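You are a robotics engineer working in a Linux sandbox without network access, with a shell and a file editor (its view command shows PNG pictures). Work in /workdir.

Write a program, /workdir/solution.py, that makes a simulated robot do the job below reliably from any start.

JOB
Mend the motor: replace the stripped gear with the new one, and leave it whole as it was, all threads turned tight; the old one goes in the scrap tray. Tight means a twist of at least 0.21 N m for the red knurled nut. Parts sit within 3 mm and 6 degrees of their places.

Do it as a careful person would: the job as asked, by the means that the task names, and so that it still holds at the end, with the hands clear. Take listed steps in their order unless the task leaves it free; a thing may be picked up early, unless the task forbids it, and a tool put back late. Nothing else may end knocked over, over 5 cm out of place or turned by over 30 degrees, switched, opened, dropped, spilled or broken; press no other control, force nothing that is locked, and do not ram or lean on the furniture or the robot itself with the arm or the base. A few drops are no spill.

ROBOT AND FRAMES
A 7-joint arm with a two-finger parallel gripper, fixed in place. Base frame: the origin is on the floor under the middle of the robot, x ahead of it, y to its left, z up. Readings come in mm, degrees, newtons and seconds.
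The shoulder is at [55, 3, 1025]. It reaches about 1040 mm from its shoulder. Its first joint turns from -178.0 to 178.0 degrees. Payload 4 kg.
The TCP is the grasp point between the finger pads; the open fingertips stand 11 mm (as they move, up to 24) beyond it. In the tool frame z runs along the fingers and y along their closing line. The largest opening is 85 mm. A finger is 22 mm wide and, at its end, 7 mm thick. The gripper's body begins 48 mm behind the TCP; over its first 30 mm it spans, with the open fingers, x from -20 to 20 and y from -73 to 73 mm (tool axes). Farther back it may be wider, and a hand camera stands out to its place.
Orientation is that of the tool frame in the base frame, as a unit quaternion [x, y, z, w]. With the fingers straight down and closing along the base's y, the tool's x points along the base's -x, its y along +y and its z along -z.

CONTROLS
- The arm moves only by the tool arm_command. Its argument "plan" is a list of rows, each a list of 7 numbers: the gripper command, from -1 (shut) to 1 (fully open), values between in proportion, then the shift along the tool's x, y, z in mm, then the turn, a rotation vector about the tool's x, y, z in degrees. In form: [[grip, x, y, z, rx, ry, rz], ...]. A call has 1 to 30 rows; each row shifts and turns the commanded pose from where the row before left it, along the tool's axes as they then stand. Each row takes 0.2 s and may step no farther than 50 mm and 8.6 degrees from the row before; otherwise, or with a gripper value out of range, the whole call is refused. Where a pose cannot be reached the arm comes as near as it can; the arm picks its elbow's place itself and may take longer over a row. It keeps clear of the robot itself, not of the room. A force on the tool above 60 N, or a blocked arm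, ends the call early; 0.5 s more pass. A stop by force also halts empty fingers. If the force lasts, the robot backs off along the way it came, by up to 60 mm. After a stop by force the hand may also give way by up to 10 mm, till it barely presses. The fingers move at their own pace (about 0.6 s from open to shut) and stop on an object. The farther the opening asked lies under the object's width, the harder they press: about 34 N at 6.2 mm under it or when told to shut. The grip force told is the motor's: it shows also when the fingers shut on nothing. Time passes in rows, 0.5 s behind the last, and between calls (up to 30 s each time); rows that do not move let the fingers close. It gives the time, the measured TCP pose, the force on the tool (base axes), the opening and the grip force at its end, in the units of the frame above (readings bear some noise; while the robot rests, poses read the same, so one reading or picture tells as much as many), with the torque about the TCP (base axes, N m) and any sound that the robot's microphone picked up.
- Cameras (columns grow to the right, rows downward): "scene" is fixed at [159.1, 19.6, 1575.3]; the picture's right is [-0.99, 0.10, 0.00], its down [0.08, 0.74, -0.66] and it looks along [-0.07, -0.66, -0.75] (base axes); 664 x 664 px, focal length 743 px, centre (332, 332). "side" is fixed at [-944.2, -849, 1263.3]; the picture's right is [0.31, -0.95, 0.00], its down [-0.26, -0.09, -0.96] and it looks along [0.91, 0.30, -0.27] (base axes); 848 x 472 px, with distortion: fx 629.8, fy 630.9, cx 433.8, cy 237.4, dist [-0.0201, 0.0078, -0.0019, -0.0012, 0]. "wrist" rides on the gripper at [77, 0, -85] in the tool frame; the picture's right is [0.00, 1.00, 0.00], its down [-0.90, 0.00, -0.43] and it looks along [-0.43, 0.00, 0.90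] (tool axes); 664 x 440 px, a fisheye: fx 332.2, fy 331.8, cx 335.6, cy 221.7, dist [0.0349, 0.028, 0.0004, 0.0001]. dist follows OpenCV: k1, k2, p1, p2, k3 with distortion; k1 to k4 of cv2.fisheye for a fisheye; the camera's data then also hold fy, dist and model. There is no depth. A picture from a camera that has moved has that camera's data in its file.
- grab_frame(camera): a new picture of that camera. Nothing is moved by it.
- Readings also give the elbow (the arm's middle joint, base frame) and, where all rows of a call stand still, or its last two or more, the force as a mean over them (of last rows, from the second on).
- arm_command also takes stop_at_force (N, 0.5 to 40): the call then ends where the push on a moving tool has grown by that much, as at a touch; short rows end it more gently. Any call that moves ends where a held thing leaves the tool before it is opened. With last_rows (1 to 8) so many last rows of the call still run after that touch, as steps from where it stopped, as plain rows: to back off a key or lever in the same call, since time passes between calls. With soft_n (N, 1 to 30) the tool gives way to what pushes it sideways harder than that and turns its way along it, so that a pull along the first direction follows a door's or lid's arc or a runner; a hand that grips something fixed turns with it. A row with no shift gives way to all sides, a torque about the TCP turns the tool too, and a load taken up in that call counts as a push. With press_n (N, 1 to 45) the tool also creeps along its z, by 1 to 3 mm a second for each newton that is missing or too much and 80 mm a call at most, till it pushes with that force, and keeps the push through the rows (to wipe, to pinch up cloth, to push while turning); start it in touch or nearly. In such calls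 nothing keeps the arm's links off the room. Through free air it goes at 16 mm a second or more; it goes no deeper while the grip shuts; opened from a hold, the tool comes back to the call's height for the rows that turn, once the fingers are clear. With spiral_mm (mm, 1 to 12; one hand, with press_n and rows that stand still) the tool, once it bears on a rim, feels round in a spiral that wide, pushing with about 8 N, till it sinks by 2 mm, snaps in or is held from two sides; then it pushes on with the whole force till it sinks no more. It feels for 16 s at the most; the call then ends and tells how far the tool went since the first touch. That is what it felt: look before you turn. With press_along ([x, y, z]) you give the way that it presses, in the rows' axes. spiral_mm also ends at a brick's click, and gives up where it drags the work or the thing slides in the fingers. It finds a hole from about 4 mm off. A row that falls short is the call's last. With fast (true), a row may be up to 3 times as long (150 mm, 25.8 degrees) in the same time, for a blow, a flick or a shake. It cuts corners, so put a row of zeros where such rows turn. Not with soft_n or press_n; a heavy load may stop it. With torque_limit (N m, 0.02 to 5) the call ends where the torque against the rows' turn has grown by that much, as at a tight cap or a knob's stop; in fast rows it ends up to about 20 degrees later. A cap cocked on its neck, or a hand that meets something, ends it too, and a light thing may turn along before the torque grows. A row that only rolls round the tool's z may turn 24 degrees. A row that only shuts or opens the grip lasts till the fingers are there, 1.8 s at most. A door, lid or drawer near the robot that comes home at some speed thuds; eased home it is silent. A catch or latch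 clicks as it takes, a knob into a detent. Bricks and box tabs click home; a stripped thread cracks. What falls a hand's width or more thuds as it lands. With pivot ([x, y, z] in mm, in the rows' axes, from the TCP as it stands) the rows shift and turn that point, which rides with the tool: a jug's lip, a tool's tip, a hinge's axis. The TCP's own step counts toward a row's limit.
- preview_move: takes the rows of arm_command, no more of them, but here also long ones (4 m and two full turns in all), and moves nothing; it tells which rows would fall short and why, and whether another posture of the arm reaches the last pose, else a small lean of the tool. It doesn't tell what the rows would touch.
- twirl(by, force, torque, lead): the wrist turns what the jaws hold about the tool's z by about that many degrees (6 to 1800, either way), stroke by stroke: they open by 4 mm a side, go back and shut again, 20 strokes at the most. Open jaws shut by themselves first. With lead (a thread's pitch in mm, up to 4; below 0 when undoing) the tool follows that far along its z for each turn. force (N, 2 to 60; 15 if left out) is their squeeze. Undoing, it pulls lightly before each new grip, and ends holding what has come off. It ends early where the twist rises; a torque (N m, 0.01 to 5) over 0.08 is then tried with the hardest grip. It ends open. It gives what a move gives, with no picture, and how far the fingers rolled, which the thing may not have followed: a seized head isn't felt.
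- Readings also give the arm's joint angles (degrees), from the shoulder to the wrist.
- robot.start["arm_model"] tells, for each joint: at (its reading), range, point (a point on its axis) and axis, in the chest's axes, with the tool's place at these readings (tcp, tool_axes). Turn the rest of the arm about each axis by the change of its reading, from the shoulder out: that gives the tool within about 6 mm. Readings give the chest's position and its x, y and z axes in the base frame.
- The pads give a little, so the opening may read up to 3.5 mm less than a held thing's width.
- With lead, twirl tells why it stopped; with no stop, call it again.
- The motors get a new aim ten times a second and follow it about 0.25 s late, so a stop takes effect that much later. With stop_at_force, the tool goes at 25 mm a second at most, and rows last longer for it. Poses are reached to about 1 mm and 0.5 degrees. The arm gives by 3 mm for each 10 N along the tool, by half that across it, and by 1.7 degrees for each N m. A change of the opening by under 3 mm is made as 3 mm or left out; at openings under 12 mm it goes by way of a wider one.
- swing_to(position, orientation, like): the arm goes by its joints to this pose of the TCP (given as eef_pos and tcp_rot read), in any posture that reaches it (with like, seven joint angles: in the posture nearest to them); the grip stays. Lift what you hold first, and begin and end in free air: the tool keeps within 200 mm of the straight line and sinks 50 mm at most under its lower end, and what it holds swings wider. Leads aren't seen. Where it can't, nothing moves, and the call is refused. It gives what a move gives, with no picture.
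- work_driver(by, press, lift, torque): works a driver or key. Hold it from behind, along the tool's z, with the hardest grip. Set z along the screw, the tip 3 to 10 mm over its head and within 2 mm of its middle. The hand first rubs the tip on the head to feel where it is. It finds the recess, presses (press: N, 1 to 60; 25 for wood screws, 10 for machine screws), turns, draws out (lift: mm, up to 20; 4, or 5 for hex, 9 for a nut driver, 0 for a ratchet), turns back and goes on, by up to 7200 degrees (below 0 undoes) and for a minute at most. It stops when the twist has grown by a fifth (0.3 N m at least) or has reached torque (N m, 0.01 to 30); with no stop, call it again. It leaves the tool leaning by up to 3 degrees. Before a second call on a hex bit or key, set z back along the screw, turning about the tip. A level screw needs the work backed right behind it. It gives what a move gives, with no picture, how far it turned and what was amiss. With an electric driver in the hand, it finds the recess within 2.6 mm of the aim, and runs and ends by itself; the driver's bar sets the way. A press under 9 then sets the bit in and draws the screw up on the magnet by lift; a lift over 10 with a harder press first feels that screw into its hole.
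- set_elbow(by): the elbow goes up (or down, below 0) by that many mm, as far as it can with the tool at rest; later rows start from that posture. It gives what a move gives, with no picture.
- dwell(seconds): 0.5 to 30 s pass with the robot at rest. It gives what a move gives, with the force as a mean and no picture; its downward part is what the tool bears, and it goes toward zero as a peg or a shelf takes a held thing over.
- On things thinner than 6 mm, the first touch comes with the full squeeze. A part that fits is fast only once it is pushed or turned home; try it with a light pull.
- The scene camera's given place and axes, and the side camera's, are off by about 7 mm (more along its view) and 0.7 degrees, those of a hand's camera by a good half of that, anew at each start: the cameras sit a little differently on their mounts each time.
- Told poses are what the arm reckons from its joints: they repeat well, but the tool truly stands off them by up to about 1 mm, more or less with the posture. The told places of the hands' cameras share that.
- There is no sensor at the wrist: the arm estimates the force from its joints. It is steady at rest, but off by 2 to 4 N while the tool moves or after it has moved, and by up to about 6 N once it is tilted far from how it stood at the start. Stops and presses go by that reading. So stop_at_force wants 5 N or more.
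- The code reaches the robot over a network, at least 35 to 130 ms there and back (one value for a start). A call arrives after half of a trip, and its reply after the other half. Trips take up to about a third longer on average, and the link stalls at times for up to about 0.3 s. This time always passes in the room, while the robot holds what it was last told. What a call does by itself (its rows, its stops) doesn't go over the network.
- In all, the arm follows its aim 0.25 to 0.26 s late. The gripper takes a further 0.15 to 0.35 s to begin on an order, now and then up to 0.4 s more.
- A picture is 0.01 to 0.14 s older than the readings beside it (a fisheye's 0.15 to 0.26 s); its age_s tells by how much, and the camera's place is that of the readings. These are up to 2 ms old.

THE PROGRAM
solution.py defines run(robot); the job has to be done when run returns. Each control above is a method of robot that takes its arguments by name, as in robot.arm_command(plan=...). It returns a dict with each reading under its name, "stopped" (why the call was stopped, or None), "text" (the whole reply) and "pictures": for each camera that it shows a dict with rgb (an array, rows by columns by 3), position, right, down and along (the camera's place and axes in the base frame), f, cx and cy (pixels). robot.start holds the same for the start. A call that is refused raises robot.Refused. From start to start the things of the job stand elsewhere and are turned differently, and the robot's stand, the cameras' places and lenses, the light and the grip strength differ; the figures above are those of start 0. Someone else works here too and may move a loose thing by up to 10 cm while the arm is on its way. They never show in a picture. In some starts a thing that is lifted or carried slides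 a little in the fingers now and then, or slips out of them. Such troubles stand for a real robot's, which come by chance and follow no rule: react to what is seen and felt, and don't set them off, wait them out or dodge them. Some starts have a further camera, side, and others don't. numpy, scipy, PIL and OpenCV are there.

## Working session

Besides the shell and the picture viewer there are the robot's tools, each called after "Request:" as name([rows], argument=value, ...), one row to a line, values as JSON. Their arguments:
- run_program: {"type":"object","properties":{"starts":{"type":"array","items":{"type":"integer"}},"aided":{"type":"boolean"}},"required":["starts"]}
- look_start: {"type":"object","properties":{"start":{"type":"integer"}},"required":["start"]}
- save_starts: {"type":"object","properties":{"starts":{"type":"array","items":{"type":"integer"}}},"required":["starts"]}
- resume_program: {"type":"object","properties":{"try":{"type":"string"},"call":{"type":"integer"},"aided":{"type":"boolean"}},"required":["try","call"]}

Start 0 reads:
time_s: 0.0
eef_pos: [-151.5, -344.3, 1102.9]
tcp_rot: [0.0, 1.0, -0.001, 0.001]
ft_force: [0.0, 0.0, 0.0]
wrist_torque: [0.0, 0.0, 0.0]
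width: 85.2
gripper_force: 0.1
joint angles: [-121.6, 12.4, 0.2, 81.8, -0.1, 85.7, -58.2]
elbow: [7.9, -74.0, 1435.9]
chest position: [0.1, -0.1, 1025.1]
chest axes: [[1.0, -0.0002, 0.0], [0.0002, 1.0, 0.0], [0.0, 0.0, 1.0]]
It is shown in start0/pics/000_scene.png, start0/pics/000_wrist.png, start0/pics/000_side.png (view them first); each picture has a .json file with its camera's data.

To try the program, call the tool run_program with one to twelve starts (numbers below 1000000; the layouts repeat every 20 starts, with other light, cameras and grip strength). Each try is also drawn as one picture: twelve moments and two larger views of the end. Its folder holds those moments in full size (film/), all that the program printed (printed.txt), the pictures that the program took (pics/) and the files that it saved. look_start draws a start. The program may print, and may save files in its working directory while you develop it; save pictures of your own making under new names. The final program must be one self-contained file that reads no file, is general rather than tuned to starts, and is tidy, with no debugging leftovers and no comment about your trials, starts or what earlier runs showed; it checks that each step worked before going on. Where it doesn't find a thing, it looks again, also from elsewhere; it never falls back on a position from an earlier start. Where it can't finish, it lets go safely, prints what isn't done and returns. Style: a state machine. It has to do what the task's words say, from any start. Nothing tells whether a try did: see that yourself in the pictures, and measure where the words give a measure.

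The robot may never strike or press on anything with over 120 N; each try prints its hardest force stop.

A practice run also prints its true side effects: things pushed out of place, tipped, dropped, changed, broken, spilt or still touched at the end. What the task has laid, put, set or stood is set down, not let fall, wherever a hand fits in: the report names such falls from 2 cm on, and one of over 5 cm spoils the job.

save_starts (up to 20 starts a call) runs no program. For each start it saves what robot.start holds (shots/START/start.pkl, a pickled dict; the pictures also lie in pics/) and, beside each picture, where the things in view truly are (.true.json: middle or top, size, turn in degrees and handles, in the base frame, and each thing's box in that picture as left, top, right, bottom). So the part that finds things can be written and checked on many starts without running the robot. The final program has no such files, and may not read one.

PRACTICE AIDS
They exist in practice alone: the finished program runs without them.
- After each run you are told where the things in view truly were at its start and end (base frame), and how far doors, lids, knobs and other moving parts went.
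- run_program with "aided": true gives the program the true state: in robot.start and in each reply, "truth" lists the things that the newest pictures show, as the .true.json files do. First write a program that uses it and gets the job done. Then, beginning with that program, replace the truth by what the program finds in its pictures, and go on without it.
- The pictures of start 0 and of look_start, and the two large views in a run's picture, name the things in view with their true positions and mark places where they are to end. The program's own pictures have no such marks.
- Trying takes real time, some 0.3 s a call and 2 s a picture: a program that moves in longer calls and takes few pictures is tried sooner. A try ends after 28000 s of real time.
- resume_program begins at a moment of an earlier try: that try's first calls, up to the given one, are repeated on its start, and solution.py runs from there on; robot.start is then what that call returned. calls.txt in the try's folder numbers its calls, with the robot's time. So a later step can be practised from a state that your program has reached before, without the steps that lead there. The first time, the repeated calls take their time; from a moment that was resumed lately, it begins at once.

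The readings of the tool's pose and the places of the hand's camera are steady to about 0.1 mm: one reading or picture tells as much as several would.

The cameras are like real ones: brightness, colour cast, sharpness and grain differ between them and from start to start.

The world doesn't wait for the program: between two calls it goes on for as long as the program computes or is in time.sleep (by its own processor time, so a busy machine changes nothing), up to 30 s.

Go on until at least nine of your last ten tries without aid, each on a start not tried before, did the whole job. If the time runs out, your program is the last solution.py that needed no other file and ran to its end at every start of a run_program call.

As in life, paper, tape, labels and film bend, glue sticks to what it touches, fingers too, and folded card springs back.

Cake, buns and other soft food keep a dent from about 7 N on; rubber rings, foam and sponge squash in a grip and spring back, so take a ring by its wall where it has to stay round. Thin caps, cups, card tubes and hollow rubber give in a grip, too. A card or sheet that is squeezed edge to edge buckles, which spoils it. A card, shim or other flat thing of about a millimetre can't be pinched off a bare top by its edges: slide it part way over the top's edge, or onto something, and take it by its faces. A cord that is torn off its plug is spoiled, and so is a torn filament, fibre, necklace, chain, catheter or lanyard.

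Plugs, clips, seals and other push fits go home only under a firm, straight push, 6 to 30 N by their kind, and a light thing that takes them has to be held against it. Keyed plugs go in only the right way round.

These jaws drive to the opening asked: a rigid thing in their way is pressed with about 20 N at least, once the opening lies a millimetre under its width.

```bash
cd /workdir; ls -laR . | head -50; cat start0/pics/*.json; python3 -V; nproc; free -g
```

```text
.:
total 16
drwxr-xr-x  4 agent agent 4096 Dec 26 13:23 .
drwxr-xr-x 22 root  root  4096 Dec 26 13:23 ..
drwxr-xr-x  2 agent agent 4096 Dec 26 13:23 pics
drwxr-xr-x  3 agent agent 4096 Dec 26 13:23 start0

./pics:
total 8
drwxr-xr-x 2 agent agent 4096 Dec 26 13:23 .
drwxr-xr-x 4 agent agent 4096 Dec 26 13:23 ..

./start0:
total 12
drwxr-xr-x 3 agent agent 4096 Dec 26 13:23 .
drwxr-xr-x 4 agent agent 4096 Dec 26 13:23 ..
drwxr-xr-x 2 agent agent 4096 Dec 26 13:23 pics

./start0/pics:
total 1696
drwxr-xr-x 2 agent agent   4096 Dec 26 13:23 .
drwxr-xr-x 3 agent agent   4096 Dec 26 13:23 ..
-rw-r--r-- 1 agent agent    192 Jan  1  1970 000_scene.json
-rw-r--r-- 1 agent agent 769067 Jan  1  1970 000_scene.png
-rw-r--r-- 1 agent agent    278 Jan  1  1970 000_side.json
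-rw-r--r-- 1 agent agent 520388 Jan  1  1970 000_side.png
-rw-r--r-- 1 agent agent    269 Jan  1  1970 000_wrist.json
-rw-r--r-- 1 agent agent 418207 Jan  1  1970 000_wrist.png
{"position": [159.1, 19.6, 1575.3], "right": [-0.9946, 0.1034, 0.0], "down": [0.0775, 0.745, -0.6626], "along": [-0.0685, -0.659, -0.749], "f": 742.8, "cx": 332.0, "cy": 332.0, "age_s": 0.044}{"position": [-944.2, -849.0, 1263.3], "right": [0.3148, -0.9491, 0.0], "down": [-0.2589, -0.0859, -0.9621], "along": [0.9131, 0.3029, -0.2728], "f": 629.8, "cx": 433.8, "cy": 237.4, "fy": 630.9, "dist": [-0.0201, 0.0078, -0.0019, -0.0012, 0], "model": "radial", "age_s": 0.044}{"position": [-228.5, -344.4, 1187.9], "right": [0.0012, 1.0, -0.0029], "down": [0.9023, 0.0002, 0.4312], "along": [0.4312, -0.0032, -0.9023], "f": 332.2, "cx": 335.6, "cy": 221.7, "fy": 331.8, "dist": [0.0349, 0.028, 0.0004, 0.0001], "model": "fisheye", "age_s": 0.22}Python 3.13.15
2
               total        used        free      shared  buff/cache   available
Mem:               3           0           3           0           0           3
Swap:              0           0           0
```

View /workdir/start0/pics/000_scene.png

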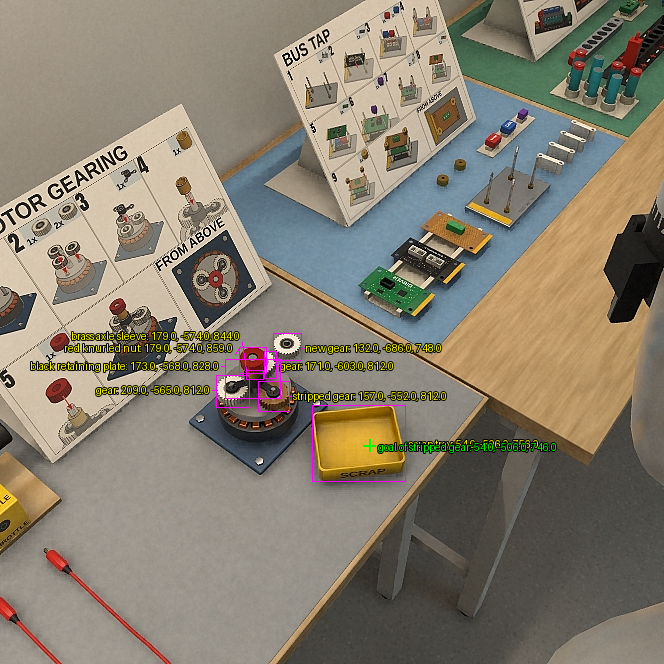

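View /workdir/start0/pics/000_wrist.png

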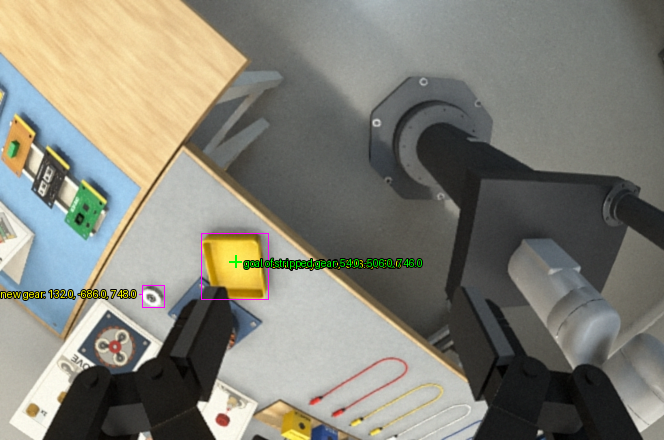

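View /workdir/start0/pics/000_side.png

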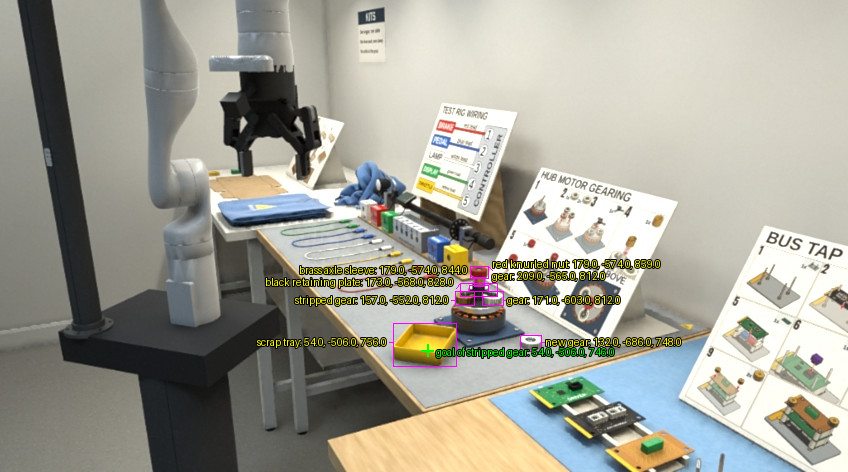

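Request:
save_starts(starts=[0,1,2,3,4,5,6,7,8,9,10,11,12,13,14,15,16,17,18,19])

```text
shots/0: start.pkl, pics/000_scene.true.json, pics/000_wrist.true.json, pics/000_side.true.json
shots/1: start.pkl, pics/000_scene.true.json, pics/000_wrist.true.json, pics/000_side.true.json
shots/2: start.pkl, pics/000_scene.true.json, pics/000_wrist.true.json, pics/000_side.true.json
shots/3: start.pkl, pics/000_scene.true.json, pics/000_wrist.true.json, pics/000_side.true.json
shots/4: start.pkl, pics/000_scene.true.json, pics/000_wrist.true.json, pics/000_side.true.json
shots/5: start.pkl, pics/000_scene.true.json, pics/000_wrist.true.json, pics/000_side.true.json
shots/6: start.pkl, pics/000_scene.true.json, pics/000_wrist.true.json, pics/000_side.true.json
shots/7: start.pkl, pics/000_scene.true.json, pics/000_wrist.true.json, pics/000_side.true.json
shots/8: start.pkl, pics/000_scene.true.json, pics/000_wrist.true.json, pics/000_side.true.json
shots/9: start.pkl, pics/000_scene.true.json, pics/000_wrist.true.json, pics/000_side.true.json
shots/10: start.pkl, pics/000_scene.true.json, pics/000_wrist.true.json, pics/000_side.true.json
shots/11: start.pkl, pics/000_scene.true.json, pics/000_wrist.true.json, pics/000_side.true.json
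shots/12: start.pkl, pics/000_scene.true.json, pics/000_wrist.true.json, pics/000_side.true.json
shots/13: start.pkl, pics/000_scene.true.json, pics/000_wrist.true.json, pics/000_side.true.json
shots/14: start.pkl, pics/000_scene.true.json, pics/000_wrist.true.json, pics/000_side.true.json
shots/15: start.pkl, pics/000_scene.true.json, pics/000_wrist.true.json, pics/000_side.true.json
shots/16: start.pkl, pics/000_scene.true.json, pics/000_wrist.true.json, pics/000_side.true.json
shots/17: start.pkl, pics/000_scene.true.json, pics/000_wrist.true.json, pics/000_side.true.json
shots/18: start.pkl, pics/000_scene.true.json, pics/000_wrist.true.json, pics/000_side.true.json
shots/19: start.pkl, pics/000_scene.true.json, pics/000_wrist.true.json, pics/000_side.true.json
```

```bash
cd /workdir; ls -R shots/0; cat shots/0/pics/000_scene.true.json; echo; python3 -c "
import pickle
d=pickle.load(open('shots/0/start.pkl','rb'))
for k,v in d.items():
    if k=='pictures':
        for c,p in v.items(): print(c,{a:(b.shape if hasattr(b,'shape') else b) for a,b in p.items()})
    else: print(k,v)
"
```

```text
shots/0:
pics
start.pkl

shots/0/pics:
000_scene.json
000_scene.png
000_scene.true.json
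000_side.json
000_side.png
000_side.true.json
000_wrist.json
000_wrist.png
000_wrist.true.json
{"time_s": 0.0, "things": [{"name": "new gear", "centre": [132.0, -686.0, 748.0], "size": [40.0, 40.0, 13.0], "yaw": 176.0, "tilt": 0, "foot_top_z": [742.0, 755.0], "box": [273, 333, 301, 360]}, {"name": "gear", "centre": [171.0, -603.0, 812.0], "size": [40.0, 40.0, 13.0], "yaw": -135.0, "tilt": 0, "foot_top_z": [806.0, 819.0], "box": [264, 351, 276, 378]}, {"name": "gear", "centre": [209.0, -565.0, 812.0], "size": [40.0, 40.0, 13.0], "yaw": -135.0, "tilt": 0, "foot_top_z": [806.0, 819.0], "box": [216, 375, 249, 407]}, {"name": "black retaining plate", "centre": [173.0, -568.0, 828.0], "size": [71.0, 63.0, 16.0], "yaw": -135.0, "tilt": 0, "foot_top_z": [820.0, 836.0], "box": [225, 359, 280, 398]}, {"name": "brass axle sleeve", "centre": [179.0, -574.0, 844.0], "size": [21.0, 20.0, 16.0], "yaw": -135.0, "tilt": 0, "foot_top_z": [836.0, 852.0], "box": [246, 370, 263, 379]}, {"name": "red knurled nut", "centre": [179.0, -574.0, 859.0], "size": [32.0, 32.0, 15.0], "yaw": -135.0, "tilt": 0, "foot_top_z": [852.0, 867.0], "box": [239, 347, 266, 373]}, {"name": "stripped gear", "centre": [157.0, -552.0, 812.0], "size": [40.0, 40.0, 13.0], "yaw": -135.0, "tilt": 0, "foot_top_z": [806.0, 819.0], "box": [258, 381, 289, 411]}, {"name": "scrap tray", "top": [54.0, -506.0, 746.0], "size": [104.0, 84.0], "yaw": -180.0}, {"name": "scrap tray", "centre": [54.0, -506.0, 756.0], "size": [110.0, 90.0, 28.0], "yaw": -180.0, "tilt": 0, "foot_top_z": [742.0, 770.0], "box": [312, 405, 405, 481]}]}
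stopped None
text time_s: 0.0
eef_pos: [-151.5, -344.3, 1102.9]
tcp_rot: [0.0, 1.0, -0.001, 0.001]
ft_force: [0.0, 0.0, 0.0]
wrist_torque: [0.0, 0.0, 0.0]
width: 85.2
gripper_force: 0.1
joint angles: [-121.6, 12.4, 0.2, 81.8, -0.1, 85.7, -58.2]
elbow: [7.9, -74.0, 1435.9]
chest position: [0.1, -0.1, 1025.1]
chest axes: [[1.0, -0.0002, 0.0], [0.0002, 1.0, 0.0], [0.0, 0.0, 1.0]]
time_s 0.0
eef_pos [-151.5, -344.3, 1102.9]
tcp_rot [0.0, 1.0, -0.001, 0.001]
ft_force [0.0, 0.0, 0.0]
wrist_torque [0.0, 0.0, 0.0]
width 85.2
gripper_force 0.1
joint angles [-121.6, 12.4, 0.2, 81.8, -0.1, 85.7, -58.2]
elbow [7.9, -74.0, 1435.9]
chest position [0.1, -0.1, 1025.1]
chest axes [[1.0, -0.0002, 0.0], [0.0002, 1.0, 0.0], [0.0, 0.0, 1.0]]
scene {'position': (3,), 'right': (3,), 'down': (3,), 'along': (3,), 'f': 742.8, 'cx': 332.0, 'cy': 332.0, 'age_s': 0.044, 'rgb': (664, 664, 3)}
wrist {'position': (3,), 'right': (3,), 'down': (3,), 'along': (3,), 'f': 332.2, 'cx': 335.6, 'cy': 221.7, 'fy': 331.8, 'dist': (4,), 'model': 'fisheye', 'age_s': 0.22, 'rgb': (440, 664, 3)}
side {'position': (3,), 'right': (3,), 'down': (3,), 'along': (3,), 'f': 629.8, 'cx': 433.8, 'cy': 237.4, 'fy': 630.9, 'dist': (5,), 'model': 'radial', 'age_s': 0.044, 'rgb': (472, 848, 3)}
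arm_model {'at': [-121.64, 12.43, 0.22, 81.83, -0.13, 85.73, -58.18], 'range': [[-175.0, 175.0], [-126.0, 126.0], [-175.0, 175.0], [2.0, 145.0], [-175.0, 175.0], [-117.0, 117.0], [-175.0, 175.0]], 'point': [[60.0, 0.0, -128.4], [55.4, 2.8, 0.0], [26.3, -32.4, 205.5], [7.9, -74.3, 410.9], [-96.4, -254.2, 395.4], [-152.0, -344.0, 387.5], [-151.6, -344.3, 220.1]], 'axis': [[0.0, 0.0, 1.0], [0.8514, -0.5245, 0.0], [0.1129, 0.1832, -0.9766], [0.8494, -0.5277, -0.0008], [0.5263, 0.8471, 0.0743], [0.8494, -0.5278, 0.0015], [-0.0011, 0.001, 1.0]], 'slides': [False, False, False, False, False, False, False], 'tcp': [-151.5, -344.4, 78.0], 'tool_axes': [[-1.0, 0.0006, -0.0011], [0.0006, 1.0, -0.001], [0.0011, -0.001, -1.0]]}
```

```bash
cd /workdir; python3 -c "
import pickle,json
for s in range(20):
    d=pickle.load(open(f'shots/{s}/start.pkl','rb'))
    print(s,d['eef_pos'],d['tcp_rot'],list(d['pictures']),d['pictures']['scene']['position'],d['pictures']['scene']['along'],d['pictures']['scene']['f'], d['pictures']['scene']['rgb'].shape, d['pictures']['wrist']['rgb'].shape)
    t=json.load(open(f'shots/{s}/pics/000_scene.true.json'))
    for o in (t if isinstance(t,list) else t.get('things',t)):
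        print('    ',o)
" | cut -c1-260 | head -120
```

```text
0 [-151.5, -344.3, 1102.9] [0.0, 1.0, -0.001, 0.001] ['scene', 'wrist', 'side'] [ 159.1   19.6 1575.3] [-0.0685 -0.659  -0.749 ] 742.8 (664, 664, 3) (440, 664, 3)
     {'name': 'new gear', 'centre': [132.0, -686.0, 748.0], 'size': [40.0, 40.0, 13.0], 'yaw': 176.0, 'tilt': 0, 'foot_top_z': [742.0, 755.0], 'box': [273, 333, 301, 360]}
     {'name': 'gear', 'centre': [171.0, -603.0, 812.0], 'size': [40.0, 40.0, 13.0], 'yaw': -135.0, 'tilt': 0, 'foot_top_z': [806.0, 819.0], 'box': [264, 351, 276, 378]}
     {'name': 'gear', 'centre': [209.0, -565.0, 812.0], 'size': [40.0, 40.0, 13.0], 'yaw': -135.0, 'tilt': 0, 'foot_top_z': [806.0, 819.0], 'box': [216, 375, 249, 407]}
     {'name': 'black retaining plate', 'centre': [173.0, -568.0, 828.0], 'size': [71.0, 63.0, 16.0], 'yaw': -135.0, 'tilt': 0, 'foot_top_z': [820.0, 836.0], 'box': [225, 359, 280, 398]}
     {'name': 'brass axle sleeve', 'centre': [179.0, -574.0, 844.0], 'size': [21.0, 20.0, 16.0], 'yaw': -135.0, 'tilt': 0, 'foot_top_z': [836.0, 852.0], 'box': [246, 370, 263, 379]}
     {'name': 'red knurled nut', 'centre': [179.0, -574.0, 859.0], 'size': [32.0, 32.0, 15.0], 'yaw': -135.0, 'tilt': 0, 'foot_top_z': [852.0, 867.0], 'box': [239, 347, 266, 373]}
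     {'name': 'stripped gear', 'centre': [157.0, -552.0, 812.0], 'size': [40.0, 40.0, 13.0], 'yaw': -135.0, 'tilt': 0, 'foot_top_z': [806.0, 819.0], 'box': [258, 381, 289, 411]}
     {'name': 'scrap tray', 'top': [54.0, -506.0, 746.0], 'size': [104.0, 84.0], 'yaw': -180.0}
     {'name': 'scrap tray', 'centre': [54.0, -506.0, 756.0], 'size': [110.0, 90.0, 28.0], 'yaw': -180.0, 'tilt': 0, 'foot_top_z': [742.0, 770.0], 'box': [312, 405, 405, 481]}
1 [88.5, -451.5, 1064.1] [0.0, 1.0, 0.0, 0.0] ['scene', 'wrist', 'side'] [ 224.5  -23.4 1529. ] [ 0.0012 -0.7165 -0.6975] 912.2 (664, 664, 3) (440, 664, 3)
     {'name': 'new gear', 'centre': [271.0, -786.0, 748.0], 'size': [40.0, 40.0, 13.0], 'yaw': -4.0, 'tilt': 0, 'foot_top_z': [742.0, 755.0], 'box': [272, 339, 306, 371]}
     {'name': 'gear', 'centre': [241.0, -674.0, 812.0], 'size': [40.0, 40.0, 13.0], 'yaw': -135.0, 'tilt': 0, 'foot_top_z': [806.0, 819.0], 'box': [315, 371, 331, 406]}
     {'name': 'gear', 'centre': [279.0, -636.0, 812.0], 'size': [40.0, 40.0, 13.0], 'yaw': -135.0, 'tilt': 0, 'foot_top_z': [806.0, 819.0], 'box': [255, 397, 294, 435]}
     {'name': 'black retaining plate', 'centre': [244.0, -639.0, 828.0], 'size': [71.0, 63.0, 16.0], 'yaw': -135.0, 'tilt': 0, 'foot_top_z': [820.0, 836.0], 'box': [266, 379, 334, 428]}
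     {'name': 'brass axle sleeve', 'centre': [249.0, -644.0, 844.0], 'size': [21.0, 20.0, 16.0], 'yaw': -135.0, 'tilt': 0, 'foot_top_z': [836.0, 852.0], 'box': [293, 391, 314, 402]}
     {'name': 'red knurled nut', 'centre': [249.0, -644.0, 859.0], 'size': [32.0, 32.0, 15.0], 'yaw': -135.0, 'tilt': 0, 'foot_top_z': [852.0, 867.0], 'box': [287, 362, 319, 394]}
     {'name': 'stripped gear', 'centre': [228.0, -622.0, 812.0], 'size': [40.0, 40.0, 13.0], 'yaw': -135.0, 'tilt': 0, 'foot_top_z': [806.0, 819.0], 'box': [306, 408, 344, 444]}
     {'name': 'scrap tray', 'top': [143.0, -578.0, 746.0], 'size': [104.0, 84.0], 'yaw': -135.0}
     {'name': 'scrap tray', 'centre': [143.0, -578.0, 756.0], 'size': [110.0, 90.0, 28.0], 'yaw': -135.0, 'tilt': 0, 'foot_top_z': [742.0, 770.0], 'box': [343, 435, 476, 557]}
2 [232.0, -353.3, 1063.1] [-0.002, 1.0, 0.0, 0.0] ['scene', 'wrist', 'side'] [-633.7 -805.2 1598. ] [ 0.7838  0.2479 -0.5695] 912.2 (664, 664, 3) (440, 664, 3)
     {'name': 'new gear', 'centre': [340.0, -610.0, 748.0], 'size': [40.0, 40.0, 13.0], 'yaw': -17.0, 'tilt': 0, 'foot_top_z': [742.0, 755.0], 'box': [385, 420, 412, 446]}
     {'name': 'gear', 'centre': [242.0, -603.0, 812.0], 'size': [40.0, 40.0, 13.0], 'yaw': -135.0, 'tilt': 0, 'foot_top_z': [806.0, 819.0], 'box': [362, 428, 393, 456]}
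     {'name': 'gear', 'centre': [280.0, -565.0, 812.0], 'size': [40.0, 40.0, 13.0], 'yaw': -135.0, 'tilt': 0, 'foot_top_z': [806.0, 819.0], 'box': [342, 409, 372, 428]}
     {'name': 'black retaining plate', 'centre': [244.0, -568.0, 828.0], 'size': [71.0, 63.0, 16.0], 'yaw': -135.0, 'tilt': 0, 'foot_top_z': [820.0, 836.0], 'box': [329, 416, 384, 442]}
     {'name': 'brass axle sleeve', 'centre': [250.0, -573.0, 844.0], 'size': [21.0, 20.0, 16.0], 'yaw': -135.0, 'tilt': 0, 'foot_top_z': [836.0, 852.0], 'box': [349, 414, 365, 425]}
     {'name': 'red knurled nut', 'centre': [250.0, -573.0, 859.0], 'size': [32.0, 32.0, 15.0], 'yaw': -135.0, 'tilt': 0, 'foot_top_z': [852.0, 867.0], 'box': [345, 393, 370, 416]}
     {'name': 'stripped gear', 'centre': [228.0, -552.0, 812.0], 'size': [40.0, 40.0, 13.0], 'yaw': -135.0, 'tilt': 0, 'foot_top_z': [806.0, 819.0], 'box': [321, 427, 350, 455]}
     {'name': 'scrap tray', 'top': [377.0, -474.0, 746.0], 'size': [104.0, 84.0], 'yaw': -135.0}
     {'name': 'scrap tray', 'centre': [377.0, -474.0, 756.0], 'size': [110.0, 90.0, 28.0], 'yaw': -135.0, 'tilt': 0, 'foot_top_z': [742.0, 770.0], 'box': [273, 361, 353, 431]}
     {'name': 'red rig lead', 'centre': [429.0, -275.0, 745.0], 'corners': [[388.0, -199.0, 744.0], [353.0, -238.0, 744.0], [479.0, -375.0, 748.0], [530.0, -325.0, 748.0]], 'top_z': 748.0, 'box': [147, 326, 275, 383]}
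     {'name': 'red lead plug', 'centre': [494.0, -391.0, 748.0], 'size': [12.0, 12.0, 48.0], 'yaw': -135.0, 'tilt': 90, 'foot_top_z': [742.0, 754.0], 'box': [274, 340, 301, 352]}
     {'name': 'red lead plug', 'centre': [545.0, -340.0, 748.0], 'size': [12.0, 12.0, 48.0], 'yaw': -135.0, 'tilt': 90, 'foot_top_z': [742.0, 754.0], 'box': [256, 318, 282, 329]}
3 [-118.8, -357.2, 1145.6] [0.001, 1.0, -0.001, 0.0] ['scene', 'wrist', 'side'] [-494.6 -532.8 1407.1] [ 0.8335  0.0527 -0.55  ] 831.1 (664, 664, 3) (440, 664, 3)
     {'name': 'new gear', 'centre': [156.0, -637.0, 748.0], 'size': [40.0, 40.0, 13.0], 'yaw': 69.0, 'tilt': 0, 'foot_top_z': [742.0, 755.0], 'box': [440, 490, 478, 525]}
     {'name': 'gear', 'centre': [277.0, -568.0, 812.0], 'size': [40.0, 40.0, 13.0], 'yaw': -135.0, 'tilt': 0, 'foot_top_z': [806.0, 819.0], 'box': [380, 375, 415, 404]}
     {'name': 'gear', 'centre': [315.0, -530.0, 812.0], 'size': [40.0, 40.0, 13.0], 'yaw': -135.0, 'tilt': 0, 'foot_top_z': [806.0, 819.0], 'box': [349, 355, 383, 381]}
     {'name': 'black retaining plate', 'centre': [279.0, -533.0, 828.0], 'size': [71.0, 63.0, 16.0], 'yaw': -135.0, 'tilt': 0, 'foot_top_z': [820.0, 836.0], 'box': [345, 359, 405, 394]}
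     {'name': 'brass axle sleeve', 'centre': [285.0, -538.0, 844.0], 'size': [21.0, 20.0, 16.0], 'yaw': -135.0, 'tilt': 0, 'foot_top_z': [836.0, 852.0], 'box': [364, 361, 382, 373]}
     {'name': 'red knurled nut', 'centre': [285.0, -538.0, 859.0], 'size': [32.0, 32.0, 15.0], 'yaw': -135.0, 'tilt': 0, 'foot_top_z': [852.0, 867.0], 'box': [359, 338, 388, 363]}
     {'name': 'stripped gear', 'centre': [263.0, -516.0, 812.0], 'size': [40.0, 40.0, 13.0], 'yaw': -135.0, 'tilt': 0, 'foot_top_z': [806.0, 819.0], 'box': [337, 380, 369, 409]}
     {'name': 'scrap tray', 'top': [124.0, -489.0, 746.0], 'size': [104.0, 84.0], 'yaw': 84.0}
4 [232.3, -295.9, 1130.2] [0.0, 1.0, 0.0, 0.0] ['scene', 'wrist', 'side'] [-412.2 -763.  1356.1] [ 0.8246  0.2133 -0.5239] 691.8 (664, 664, 3) (440, 664, 3)
     {'name': 'new gear', 'centre': [189.0, -762.0, 748.0], 'size': [40.0, 40.0, 13.0], 'yaw': -59.0, 'tilt': 0, 'foot_top_z': [742.0, 755.0], 'box': [449, 493, 485, 526]}
     {'name': 'gear', 'centre': [241.0, -674.0, 812.0], 'size': [40.0, 40.0, 13.0], 'yaw': -135.0, 'tilt': 0, 'foot_top_z': [806.0, 819.0], 'box': [387, 411, 420, 441]}
     {'name': 'gear', 'centre': [279.0, -636.0, 812.0], 'size': [40.0, 40.0, 13.0], 'yaw': -135.0, 'tilt': 0, 'foot_top_z': [806.0, 819.0], 'box': [363, 392, 395, 413]}
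     {'name': 'black retaining plate', 'centre': [244.0, -639.0, 828.0], 'size': [71.0, 63.0, 16.0], 'yaw': -135.0, 'tilt': 0, 'foot_top_z': [820.0, 836.0], 'box': [352, 398, 411, 426]}
     {'name': 'brass axle sleeve', 'centre': [249.0, -644.0, 844.0], 'size': [21.0, 20.0, 16.0], 'yaw': -135.0, 'tilt': 0, 'foot_top_z': [836.0, 852.0], 'box': [373, 396, 390, 408]}
     {'name': 'red knurled nut', 'centre': [249.0, -644.0, 859.0], 'size': [32.0, 32.0, 15.0], 'yaw': -135.0, 'tilt': 0, 'foot_top_z': [852.0, 867.0], 'box': [368, 374, 396, 398]}
     {'name': 'stripped gear', 'centre': [228.0, -622.0, 812.0], 'size': [40.0, 40.0, 13.0], 'yaw': -135.0, 'tilt': 0, 'foot_top_z': [806.0, 819.0], 'box': [344, 411, 374, 441]}
     {'name': 'scrap tray', 'top': [377.0, -545.0, 746.0], 'size': [104.0, 84.0], 'yaw': -135.0}
     {'name': 'red rig lead', 'centre': [429.0, -345.0, 745.0], 'corners': [[388.0, -270.0, 744.0], [353.0, -309.0, 744.0], [479.0, -446.0, 748.0], [530.0, -395.0, 748.0]], 'top_z': 748.0, 'box': [160, 322, 288, 377]}
5 [239.2, -392.8, 1081.1] [0.0, 1.0, 0.0, 0.0] ['scene', 'wrist', 'side'] [-655.4 -809.5 1598.6] [ 0.7723  0.2942 -0.563 ] 912.2 (664, 664, 3) (440, 664, 3)
     {'name': 'new gear', 'centre': [270.0, -415.0, 748.0], 'size': [40.0, 40.0, 13.0], 'yaw': -116.0, 'tilt': 0, 'foot_top_z': [742.0, 755.0], 'box': [286, 417, 314, 442]}
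     {'name': 'gear', 'centre': [241.0, -603.0, 812.0], 'size': [40.0, 40.0, 13.0], 'yaw': -135.0, 'tilt': 0, 'foot_top_z': [806.0, 819.0], 'box': [409, 425, 440, 452]}
     {'name': 'gear', 'centre': [279.0, -565.0, 812.0], 'size': [40.0, 40.0, 13.0], 'yaw': -135.0, 'tilt': 0, 'foot_top_z': [806.0, 819.0], 'box': [390, 406, 420, 425]}
     {'name': 'black retaining plate', 'centre': [244.0, -568.0, 828.0], 'size': [71.0, 63.0, 16.0], 'yaw': -135.0, 'tilt': 0, 'foot_top_z': [820.0, 836.0], 'box': [377, 412, 432, 438]}
     {'name': 'brass axle sleeve', 'centre': [249.0, -574.0, 844.0], 'size': [21.0, 20.0, 16.0], 'yaw': -135.0, 'tilt': 0, 'foot_top_z': [836.0, 852.0], 'box': [397, 410, 414, 421]}
     {'name': 'red knurled nut', 'centre': [249.0, -574.0, 859.0], 'size': [32.0, 32.0, 15.0], 'yaw': -135.0, 'tilt': 0, 'foot_top_z': [852.0, 867.0], 'box': [394, 389, 419, 412]}
     {'name': 'stripped gear', 'centre': [228.0, -552.0, 812.0], 'size': [40.0, 40.0, 13.0], 'yaw': -135.0, 'tilt': 0, 'foot_top_z': [806.0, 819.0], 'box': [369, 422, 398, 449]}
     {'name': 'scrap tray', 'top': [377.0, -475.0, 746.0], 'size': [104.0, 84.0], 'yaw': -135.0}
     {'name': 'scrap tray', 'centre': [377.0, -475.0, 756.0], 'size': [110.0, 90.0, 28.0], 'yaw': -135.0, 'tilt': 0, 'foot_top_z': [742.0, 770.0], 'box': [323, 359, 401, 426]}
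     {'name': 'red rig lead', 'centre': [429.0, -275.0, 745.0], 'corners': [[388.0, -199.0, 744.0], [353.0, -239.0, 744.0], [479.0, -376.0, 748.0], [530.0, -325.0, 748.0]], 'top_z': 748.0, 'box': [200, 323, 326, 376]}
     {'name': 'red lead plug', 'centre': [494.0, -391.0, 748.0], 'size': [12.0, 12.0, 48.0], 'yaw': -135.0, 'tilt': 90, 'foot_top_z': [742.0, 754.0], 'box': [325, 338, 352, 349]}
6 [30.5, -374.5, 1153.8] [0.0, 1.0, 0.0, 0.0] ['scene', 'wrist', 'side'] [ 176.9  -44.6 1539.3] [ 0.0443 -0.6659 -0.7447] 912.2 (664, 664, 3) (440, 664, 3)
     {'name': 'new gear', 'centre': [84.0, -670.0, 748.0], 'size': [40.0, 40.0, 13.0], 'yaw': -49.0, 'tilt': 0, 'foot_top_z': [742.0, 755.0], 'box': [431, 379, 469, 415]}
     {'name': 'gear', 'centre': [206.0, -639.0, 812.0], 'size': [40.0, 40.0, 13.0], 'yaw': -135.0, 'tilt': 0, 'foot_top_z': [806.0, 819.0], 'box': [341, 357, 357, 393]}
     {'name': 'gear', 'centre': [244.0, -601.0, 812.0], 'size': [40.0, 40.0, 13.0], 'yaw': -135.0, 'tilt': 0, 'foot_top_z': [806.0, 819.0], 'box': [278, 383, 318, 422]}
     {'name': 'black retaining plate', 'centre': [209.0, -603.0, 828.0], 'size': [71.0, 63.0, 16.0], 'yaw': -135.0, 'tilt': 0, 'foot_top_z': [820.0, 836.0], 'box': [289, 367, 357, 419]}
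     {'name': 'brass axle sleeve', 'centre': [214.0, -609.0, 844.0], 'size': [21.0, 20.0, 16.0], 'yaw': -135.0, 'tilt': 0, 'foot_top_z': [836.0, 852.0], 'box': [318, 381, 339, 391]}
     {'name': 'red knurled nut', 'centre': [214.0, -609.0, 859.0], 'size': [32.0, 32.0, 15.0], 'yaw': -135.0, 'tilt': 0, 'foot_top_z': [852.0, 867.0], 'box': [312, 351, 345, 384]}
     {'name': 'stripped gear', 'centre': [192.0, -587.0, 812.0], 'size': [40.0, 40.0, 13.0], 'yaw': -135.0, 'tilt': 0, 'foot_top_z': [806.0, 819.0], 'box': [329, 398, 367, 435]}
     {'name': 'scrap tray', 'top': [342.0, -510.0, 746.0], 'size': [104.0, 84.0], 'yaw': -135.0}
7 [42.2, -373.9, 1137.8] [0.0, 1.0, -0.001, 0.0] ['scene', 'wrist', 'side'] [ 370.9  349.6 1650.8] [-0.1092 -0.7798 -0.6164] 912.2 (664, 664, 3) (440, 664, 3)
     {'name': 'new gear', 'centre': [246.0, -792.0, 748.0], 'size': [40.0, 40.0, 13.0], 'yaw': 112.0, 'tilt': 0, 'foot_top_z': [742.0, 755.0], 'box': [306, 316, 331, 337]}
     {'name': 'gear', 'centre': [277.0, -639.0, 812.0], 'size': [40.0, 40.0, 13.0], 'yaw': -135.0, 'tilt': 0, 'foot_top_z': [806.0, 819.0], 'box': [295, 349, 323, 370]}
     {'name': 'gear', 'centre': [315.0, -601.0, 812.0], 'size': [40.0, 40.0, 13.0], 'yaw': -135.0, 'tilt': 0, 'foot_top_z': [806.0, 819.0], 'box': [271, 366, 300, 392]}
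     {'name': 'black retaining plate', 'centre': [279.0, -603.0, 828.0], 'size': [71.0, 63.0, 16.0], 'yaw': -135.0, 'tilt': 0, 'foot_top_z': [820.0, 836.0], 'box': [279, 354, 330, 382]}
     {'name': 'brass axle sleeve', 'centre': [285.0, -609.0, 844.0], 'size': [21.0, 20.0, 16.0], 'yaw': -135.0, 'tilt': 0, 'foot_top_z': [836.0, 852.0], 'box': [298, 356, 313, 366]}
     {'name': 'red knurled nut', 'centre': [285.0, -609.0, 859.0], 'size': [32.0, 32.0, 15.0], 'yaw': -135.0, 'tilt': 0, 'foot_top_z': [852.0, 867.0], 'box': [293, 336, 317, 358]}
     {'name': 'stripped gear', 'centre': [263.0, -587.0, 812.0], 'size': [40.0, 40.0, 13.0], 'yaw': -135.0, 'tilt': 0, 'foot_top_z': [806.0, 819.0], 'box': [310, 369, 338, 395]}
     {'name': 'scrap tray', 'top': [412.0, -510.0, 746.0], 'size': [104.0, 84.0], 'yaw': -135.0}
8 [422.0, 183.0, 1062.0] [-0.001, 1.0, 0.0, 0.0] ['scene', 'wrist', 'side'] [  85.8 -489.  1503.1] [ 0.5746  0.4545 -0.6806] 672.9 (664, 664, 3) (440, 664, 3)
     {'name': 'new gear', 'centre': [675.0, -378.0, 748.0], 'size': [40.0, 40.0, 13.0], 'yaw': -86.0, 'tilt': 0, 'foot_top_z': [742.0, 755.0], 'box': [519, 455, 551, 485]}
     {'name': 'gear', 'centre': [648.0, -256.0, 812.0], 'size': [40.0, 40.0, 13.0], 'yaw': -90.0, 'tilt': 0, 'foot_top_z': [806.0, 819.0], 'box': [437, 394, 468, 423]}
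     {'name': 'gear', 'centre': [648.0, -202.0, 812.0], 'size': [40.0, 40.0, 13.0], 'yaw': -90.0, 'tilt': 0, 'foot_top_z': [806.0, 819.0], 'box': [404, 376, 421, 404]}
     {'name': 'black retaining plate', 'centre': [624.0, -229.0, 828.0], 'size': [71.0, 63.0, 16.0], 'yaw': -90.0, 'tilt': 0, 'foot_top_z': [820.0, 836.0], 'box': [410, 380, 460, 421]}
     {'name': 'brass axle sleeve', 'centre': [632.0, -229.0, 844.0], 'size': [21.0, 20.0, 16.0], 'yaw': -90.0, 'tilt': 0, 'foot_top_z': [836.0, 852.0], 'box': [423, 390, 439, 400]}
     {'name': 'red knurled nut', 'centre': [632.0, -229.0, 859.0], 'size': [32.0, 32.0, 15.0], 'yaw': -90.0, 'tilt': 0, 'foot_top_z': [852.0, 867.0], 'box': [420, 369, 446, 394]}
     {'name': 'stripped gear', 'centre': [601.0, -229.0, 812.0], 'size': [40.0, 40.0, 13.0], 'yaw': -90.0, 'tilt': 0, 'foot_top_z': [806.0, 819.0], 'box': [401, 405, 432, 434]}
     {'name': 'scrap tray', 'top': [652.0, -69.0, 746.0], 'size': [104.0, 84.0], 'yaw': -90.0}
     {'name': 'yellow rig lead', 'centre': [547.0, 244.0, 745.0], 'corners': [[465.0, 268.0, 744.0], [466.0, 220.0, 744.0], [654.0, 208.0, 748.0], [654.0, 280.0, 748.0]], 'top_z': 748.0, 'box': [106, 285, 218, 363]}
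     {'name': 'red rig lead', 'centre': [547.0, 109.0, 745.0], 'corners': [[465.0, 133.0, 744.0], [468.0, 81.0, 744.0], [654.0, 73.0, 748.0], [654.0, 145.0, 748.0]], 'top_z': 748.0, 'box': [162, 317, 276, 404]}
     {'name': 'yellow lead plug', 'centre': [676.0, 208.0, 748.0], 'size': [12.0, 12.0, 48.0], 'yaw': -90.0, 'tilt': 90, 'foot_top_z': [742.0, 754.0], 'box': [216, 288, 237, 304]}
     {'name': 'red lead plug', 'centre': [676.0, 145.0, 748.0], 'size': [12.0, 12.0, 48.0], 'yaw': -90.0, 'tilt': 90, 'foot_top_z': [742.0, 754.0], 'box': [242, 302, 263, 319]}
     {'name': 'yellow lead plug', 'centre': [676.0, 280.0, 748.0], 'size': [12.0, 12.0, 48.0], 'yaw': -90.0, 'tilt': 90, 'foot_top_z': [742.0, 754.0], 'box': [188, 272, 209, 287]}
     {'name': 'red lead plug', 'centre': [676.0, 73.0, 748.0], 'size': [12.0, 12.0, 48.0], 'yaw': -90.0, 'tilt': 90, 'foot_top_z': [742.0, 754.0], 'box': [274, 320, 295, 337]}
9 [449.6, -97.2, 1059.1] [-0.001, 1.0, 0.0, 0.0] ['scene', 'wrist', 'side'] [ 357.3 -882.2 1422.2] [ 0.2118  0.7629 -0.6109] 702.7 (664, 664, 3) (440, 664, 3)
     {'name': 'new gear', 'centre': [500.0, -391.0, 748.0], 'size': [40.0, 40.0, 13.0], 'yaw': 166.0, 'tilt': 0, 'foot_top_z': [742.0, 755.0], 'box': [320, 497, 354, 532]}
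     {'name': 'gear', 'centre': [598.0, -306.0, 812.0], 'size': [40.0, 40.0, 13.0], 'yaw': -90.0, 'tilt': 0, 'foot_top_z': [806.0, 819.0], 'box': [378, 394, 411, 425]}
     {'name': 'gear', 'centre': [598.0, -252.0, 812.0], 'size': [40.0, 40.0, 13.0], 'yaw': -90.0, 'tilt': 0, 'foot_top_z': [806.0, 819.0], 'box': [365, 370, 396, 395]}
     {'name': 'black retaining plate', 'centre': [574.0, -279.0, 828.0], 'size': [71.0, 63.0, 16.0], 'yaw': -90.0, 'tilt': 0, 'foot_top_z': [820.0, 836.0], 'box': [345, 379, 402, 410]}
     {'name': 'brass axle sleeve', 'centre': [582.0, -279.0, 844.0], 'size': [21.0, 20.0, 16.0], 'yaw': -90.0, 'tilt': 0, 'foot_top_z': [836.0, 852.0], 'box': [368, 379, 385, 389]}
     {'name': 'red knurled nut', 'centre': [582.0, -279.0, 859.0], 'size': [32.0, 32.0, 15.0], 'yaw': -90.0, 'tilt': 0, 'foot_top_z': [852.0, 867.0], 'box': [364, 356, 391, 381]}
     {'name': 'stripped gear', 'centre': [551.0, -279.0, 812.0], 'size': [40.0, 40.0, 13.0], 'yaw': -90.0, 'tilt': 0, 'foot_top_z': [806.0, 819.0], 'box': [336, 387, 368, 417]}
     {'name': 'scrap tray', 'top': [602.0, -119.0, 746.0], 'size': [104.0, 84.0], 'yaw': -90.0}
     {'name': 'scrap tray', 'centre': [602.0, -119.0, 756.0], 'size': [110.0, 90.0, 28.0], 'yaw': -90.0, 'tilt': 0, 'foot_top_z': [742.0, 770.0], 'box': [316, 318, 393, 386]}
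     {'name': 'red rig lead', 'centre': [497.0, 59.0, 745.0], 'corners': [[415.0, 83.0, 744.0], [418.0, 31.0, 744.0], [604.0, 23.0, 748.0], [604.0, 95.0, 748.0]], 'top_z': 748.0, 'box': [205, 277, 328, 321]}
     {'name': 'red lead plug', 'centre': [626.0, 23.0, 748.0], 'size': [12.0, 12.0, 48.0], 'yaw': -90.0, 'tilt': 90, 'foot_top_z': [742.0, 754.0], 'box': [328, 294, 356, 304]}
     {'name': 'red lead plug', 'centre': [626.0, 95.0, 748.0], 'size': [12.0, 12.0, 48.0], 'yaw': -90.0, 'tilt': 90, 'foot_top_z': [742.0, 754.0], 'box': [317, 271, 344, 281]}
     {'name': 'yellow rig lead', 'centre': [497.0, 194.0, 745.0], 'corners': [[415.0, 218.0, 744.0], [416.0, 170.0, 744.0], [604.0, 158.0, 748.0], [604.0, 230.0, 748.0]], 'top_z': 748.0, 'box': [195, 238, 309, 276]}
     {'name': 'yellow lead plug', 'centre': [626.0, 158.0, 748.0], 'size': [12.0, 12.0, 48.0], 'yaw': -90.0, 'tilt': 90, 'foot_top_z': [742.0, 754.0], 'box': [308, 253, 334, 262]}
10 [-101.4, -362.0, 1080.3] [0.0, 1.0, 0.001, 0.0] ['scene', 'wrist', 'side'] [ 171.7    3.9 1587. ] [ 0.022  -0.6672 -0.7445] 912.2 (664, 664, 3) (440, 664, 3)
     {'name': 'new gear', 'centre': [36.0, -575.0, 748.0], 'size': [40.0, 40.0, 13.0], 'yaw': -61.0, 'tilt': 0, 'foot_top_z': [742.0, 755.0], 'box': [455, 433, 492, 470]}
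     {'name': 'gear', 'centre': [206.0, -639.0, 812.0], 'size': [40.0, 40.0, 13.0], 'yaw': -135.0, 'tilt': 0, 'foot_top_z': [806.0, 819.0], 'box': [325, 350, 340, 385]}
     {'name': 'gear', 'centre': [244.0, -601.0, 812.0], 'size': [40.0, 40.0, 13.0], 'yaw': -135.0, 'tilt': 0, 'foot_top_z': [806.0, 819.0], 'box': [267, 375, 304, 412]}
     {'name': 'black retaining plate', 'centre': [209.0, -603.0, 828.0], 'size': [71.0, 63.0, 16.0], 'yaw': -135.0, 'tilt': 0, 'foot_top_z': [820.0, 836.0], 'box': [278, 358, 341, 407]}
     {'name': 'brass axle sleeve', 'centre': [214.0, -609.0, 844.0], 'size': [21.0, 20.0, 16.0], 'yaw': -135.0, 'tilt': 0, 'foot_top_z': [836.0, 852.0], 'box': [303, 372, 323, 382]}
     {'name': 'red knurled nut', 'centre': [214.0, -609.0, 859.0], 'size': [32.0, 32.0, 15.0], 'yaw': -135.0, 'tilt': 0, 'foot_top_z': [852.0, 867.0], 'box': [298, 345, 328, 375]}
     {'name': 'stripped gear', 'centre': [192.0, -587.0, 812.0], 'size': [40.0, 40.0, 13.0], 'yaw': -135.0, 'tilt': 0, 'foot_top_z': [806.0, 819.0], 'box': [315, 388, 350, 422]}
```

```bash
cd /workdir; cat > /tmp/ov.py <<'E'
import pickle,json,numpy as np
from PIL import Image
for s in range(20):
    d=pickle.load(open(f'shots/{s}/start.pkl','rb'))
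    T={}
    for c in d['pictures']:
        for o in json.load(open(f'shots/{s}/pics/000_{c}.true.json'))['things']:
            T.setdefault(o['name'],o)
    g=lambda n: (T[n].get('centre') or T[n].get('top'),T[n]['yaw']) if n in T else None
    print(s,'eef',d['eef_pos'],'j',d['joint angles'],list(d['pictures']),'sh',d['chest position'],d['chest axes'][0])
    print('    nut',g('red knurled nut'),'old',g('stripped gear'),'new',g('new gear'),'tray',g('scrap tray'))
for cam,(w,h) in dict(scene=(400,400),wrist=(400,265)).items():
    im=Image.new('RGB',(5*w,4*h))
    for s in range(20):
        d=pickle.load(open(f'shots/{s}/start.pkl','rb'))
        im.paste(Image.fromarray(d['pictures'][cam]['rgb']).resize((w,h),Image.LANCZOS),(s%5*w,s//5*h))
    im.save(f'/tmp/all_{cam}.png')
E
python3 /tmp/ov.py
```

```text
0 eef [-151.5, -344.3, 1102.9] j [-121.6, 12.4, 0.2, 81.8, -0.1, 85.7, -58.2] ['scene', 'wrist', 'side'] sh [0.1, -0.1, 1025.1] [1.0, -0.0002, 0.0]
    nut ([179.0, -574.0, 859.0], -135.0) old ([157.0, -552.0, 812.0], -135.0) new ([132.0, -686.0, 748.0], 176.0) tray ([54.0, -506.0, 746.0], -180.0)
1 eef [88.5, -451.5, 1064.1] j [-71.3, 20.0, 22.4, 79.7, -7.6, 81.8, -86.4] ['scene', 'wrist', 'side'] sh [0.1, 0.0, 1024.8] [1.0, -0.0002, 0.0]
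    nut ([249.0, -644.0, 859.0], -135.0) old ([228.0, -622.0, 812.0], -135.0) new ([271.0, -786.0, 748.0], -4.0) tray ([143.0, -578.0, 746.0], -135.0)
2 eef [232.0, -353.3, 1063.1] j [-62.9, 11.6, 1.6, 90.2, -0.3, 78.2, -115.3] ['scene', 'wrist', 'side'] sh [-0.0, -0.2, 1024.7] [1.0, 0.0, 0.0]
    nut ([250.0, -573.0, 859.0], -135.0) old ([228.0, -552.0, 812.0], -135.0) new ([340.0, -610.0, 748.0], -17.0) tray ([377.0, -474.0, 746.0], -135.0)
3 eef [-118.8, -357.2, 1145.6] j [-99.8, 11.7, 22.3, 75.6, -4.4, 93.5, -58.7] ['scene', 'wrist', 'side'] sh [-0.0, 0.1, 1024.9] [1.0, 0.0, 0.0]
    nut ([285.0, -538.0, 859.0], -135.0) old ([263.0, -516.0, 812.0], -135.0) new ([156.0, -637.0, 748.0], 69.0) tray ([124.0, -489.0, 746.0], 84.0)
4 eef [232.3, -295.9, 1130.2] j [-59.9, 3.8, 0.2, 87.1, 0.0, 89.1, -120.0] ['scene', 'wrist', 'side'] sh [0.1, -0.0, 1024.7] [1.0, -0.0002, 0.0]
    nut ([249.0, -644.0, 859.0], -135.0) old ([228.0, -622.0, 812.0], -135.0) new ([189.0, -762.0, 748.0], -59.0) tray ([377.0, -545.0, 746.0], -135.0)
5 eef [239.2, -392.8, 1081.1] j [-64.6, 16.5, 1.5, 80.4, -0.4, 83.2, -113.9] ['scene', 'wrist', 'side'] sh [-0.0, -0.2, 1024.9] [1.0, -0.0002, 0.0]
    nut ([249.0, -574.0, 859.0], -135.0) old ([228.0, -552.0, 812.0], -135.0) new ([270.0, -415.0, 748.0], -116.0) tray ([377.0, -475.0, 746.0], -135.0)
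6 eef [30.5, -374.5, 1153.8] j [-75.3, 8.4, 23.8, 78.1, -3.4, 94.2, -81.4] ['scene', 'wrist', 'side'] sh [0.2, -0.1, 1024.7] [1.0, 0.0, 0.0]
    nut ([214.0, -609.0, 859.0], -135.0) old ([192.0, -587.0, 812.0], -135.0) new ([84.0, -670.0, 748.0], -49.0) tray ([342.0, -510.0, 746.0], -135.0)
7 eef [42.2, -373.9, 1137.8] j [-91.3, 8.1, 1.9, 80.8, -0.3, 91.0, -86.8] ['scene', 'wrist', 'side'] sh [0.2, -0.1, 1025.0] [1.0, -0.0002, 0.0]
    nut ([285.0, -609.0, 859.0], -135.0) old ([263.0, -587.0, 812.0], -135.0) new ([246.0, -792.0, 748.0], 112.0) tray ([412.0, -510.0, 746.0], -135.0)
8 eef [422.0, 183.0, 1062.0] j [-5.0, 18.2, -43.4, 87.0, 12.6, 79.8, 140.8] ['scene', 'wrist', 'side'] sh [-0.1, -0.0, 1024.8] [1.0, 0.0004, 0.0]
    nut ([632.0, -229.0, 859.0], -90.0) old ([601.0, -229.0, 812.0], -90.0) new ([675.0, -378.0, 748.0], -86.0) tray ([652.0, -69.0, 746.0], -90.0)
9 eef [449.6, -97.2, 1059.1] j [40.3, 32.8, 90.5, 90.9, -32.8, 89.4, -129.3] ['scene', 'wrist', 'side'] sh [0.1, 0.1, 1024.8] [1.0, 0.0004, 0.0]
    nut ([582.0, -279.0, 859.0], -90.0) old ([551.0, -279.0, 812.0], -90.0) new ([500.0, -391.0, 748.0], 166.0) tray ([602.0, -119.0, 746.0], -90.0)
10 eef [-101.4, -362.0, 1080.3] j [-113.6, 11.7, 0.7, 86.8, -0.1, 81.5, -65.6] ['scene', 'wrist', 'side'] sh [0.1, -0.1, 1024.9] [1.0, 0.0, 0.0]
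    nut ([214.0, -609.0, 859.0], -135.0) old ([192.0, -587.0, 812.0], -135.0) new ([36.0, -575.0, 748.0], -61.0) tray ([342.0, -510.0, 746.0], -135.0)
11 eef [56.5, -371.9, 1142.0] j [-89.7, 7.8, 1.2, 80.3, -0.1, 91.8, -89.1] ['scene', 'wrist', 'side'] sh [-0.0, -0.0, 1024.8] [1.0, -0.0002, 0.0]
    nut ([285.0, -609.0, 859.0], -135.0) old ([263.0, -587.0, 812.0], -135.0) new ([341.0, -722.0, 748.0], 115.0) tray ([412.0, -510.0, 746.0], -135.0)
12 eef [311.1, -338.4, 1087.6] j [-50.3, 14.9, 4.5, 81.4, -1.2, 83.8, -125.2] ['scene', 'wrist', 'side'] sh [-0.1, 0.2, 1024.8] [1.0, -0.0002, 0.0]
    nut ([285.0, -397.0, 859.0], -135.0) old ([263.0, -375.0, 812.0], -135.0) new ([86.0, -463.0, 748.0], 146.0) tray ([412.0, -298.0, 746.0], -135.0)
13 eef [143.2, -436.4, 1073.1] j [-64.4, 18.7, 21.8, 79.7, -7.0, 83.0, -93.9] ['scene', 'wrist', 'side'] sh [-0.1, 0.1, 1024.8] [1.0, -0.0002, 0.0]
    nut ([250.0, -503.0, 859.0], -135.0) old ([228.0, -481.0, 812.0], -135.0) new ([129.0, -604.0, 748.0], 125.0) tray ([135.0, -438.0, 746.0], -122.0)
14 eef [145.1, -436.7, 1048.1] j [-78.0, 19.0, 1.6, 83.0, -0.6, 78.0, -100.4] ['scene', 'wrist', 'side'] sh [-0.1, -0.0, 1025.0] [1.0, -0.0002, 0.0]
    nut ([426.0, -538.0, 859.0], -135.0) old ([404.0, -516.0, 812.0], -135.0) new ([451.0, -393.0, 748.0], 165.0) tray ([554.0, -439.0, 746.0], -135.0)
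15 eef [418.6, -190.5, 1116.7] j [-6.3, 13.0, 28.9, 79.9, -6.3, 88.7, -145.2] ['scene', 'wrist', 'side'] sh [0.0, -0.0, 1024.8] [1.0, -0.0002, 0.0]
    nut ([285.0, -538.0, 859.0], -135.0) old ([263.0, -516.0, 812.0], -135.0) new ([388.0, -615.0, 748.0], 110.0) tray ([412.0, -439.0, 746.0], -135.0)
16 eef [215.1, -308.9, 1114.2] j [-62.0, 4.3, 1.7, 89.5, -0.1, 86.1, -116.5] ['scene', 'wrist', 'side'] sh [0.1, 0.1, 1024.7] [1.0, -0.0002, 0.0]
    nut ([214.0, -538.0, 859.0], -135.0) old ([192.0, -516.0, 812.0], -135.0) new ([262.0, -618.0, 748.0], -91.0) tray ([341.0, -439.0, 746.0], -135.0)
17 eef [111.5, -359.5, 1092.9] j [-81.6, 7.0, 0.5, 90.3, 0.0, 82.7, -97.9] ['scene', 'wrist', 'side'] sh [0.1, -0.1, 1024.9] [1.0, 0.0, 0.0]
    nut ([250.0, -573.0, 859.0], -135.0) old ([228.0, -552.0, 812.0], -135.0) new ([216.0, -731.0, 748.0], 125.0) tray ([377.0, -474.0, 746.0], -135.0)
18 eef [11.5, -376.2, 1088.0] j [-96.7, 9.3, 1.0, 88.6, -0.2, 82.2, -82.3] ['scene', 'wrist', 'side'] sh [0.1, -0.1, 1024.7] [1.0, 0.0, 0.0]
    nut ([214.0, -609.0, 859.0], -135.0) old ([192.0, -587.0, 812.0], -135.0) new ([106.0, -709.0, 748.0], 142.0) tray ([342.0, -510.0, 746.0], -135.0)
19 eef [57.5, -371.7, 1076.5] j [-89.7, 8.6, 1.0, 91.4, -0.1, 80.1, -89.4] ['scene', 'wrist', 'side'] sh [-0.1, 0.0, 1024.7] [1.0, -0.0002, 0.0]
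    nut ([320.0, -503.0, 859.0], -135.0) old ([298.0, -481.0, 812.0], -135.0) new ([177.0, -544.0, 748.0], 63.0) tray ([448.0, -404.0, 746.0], -135.0)
```

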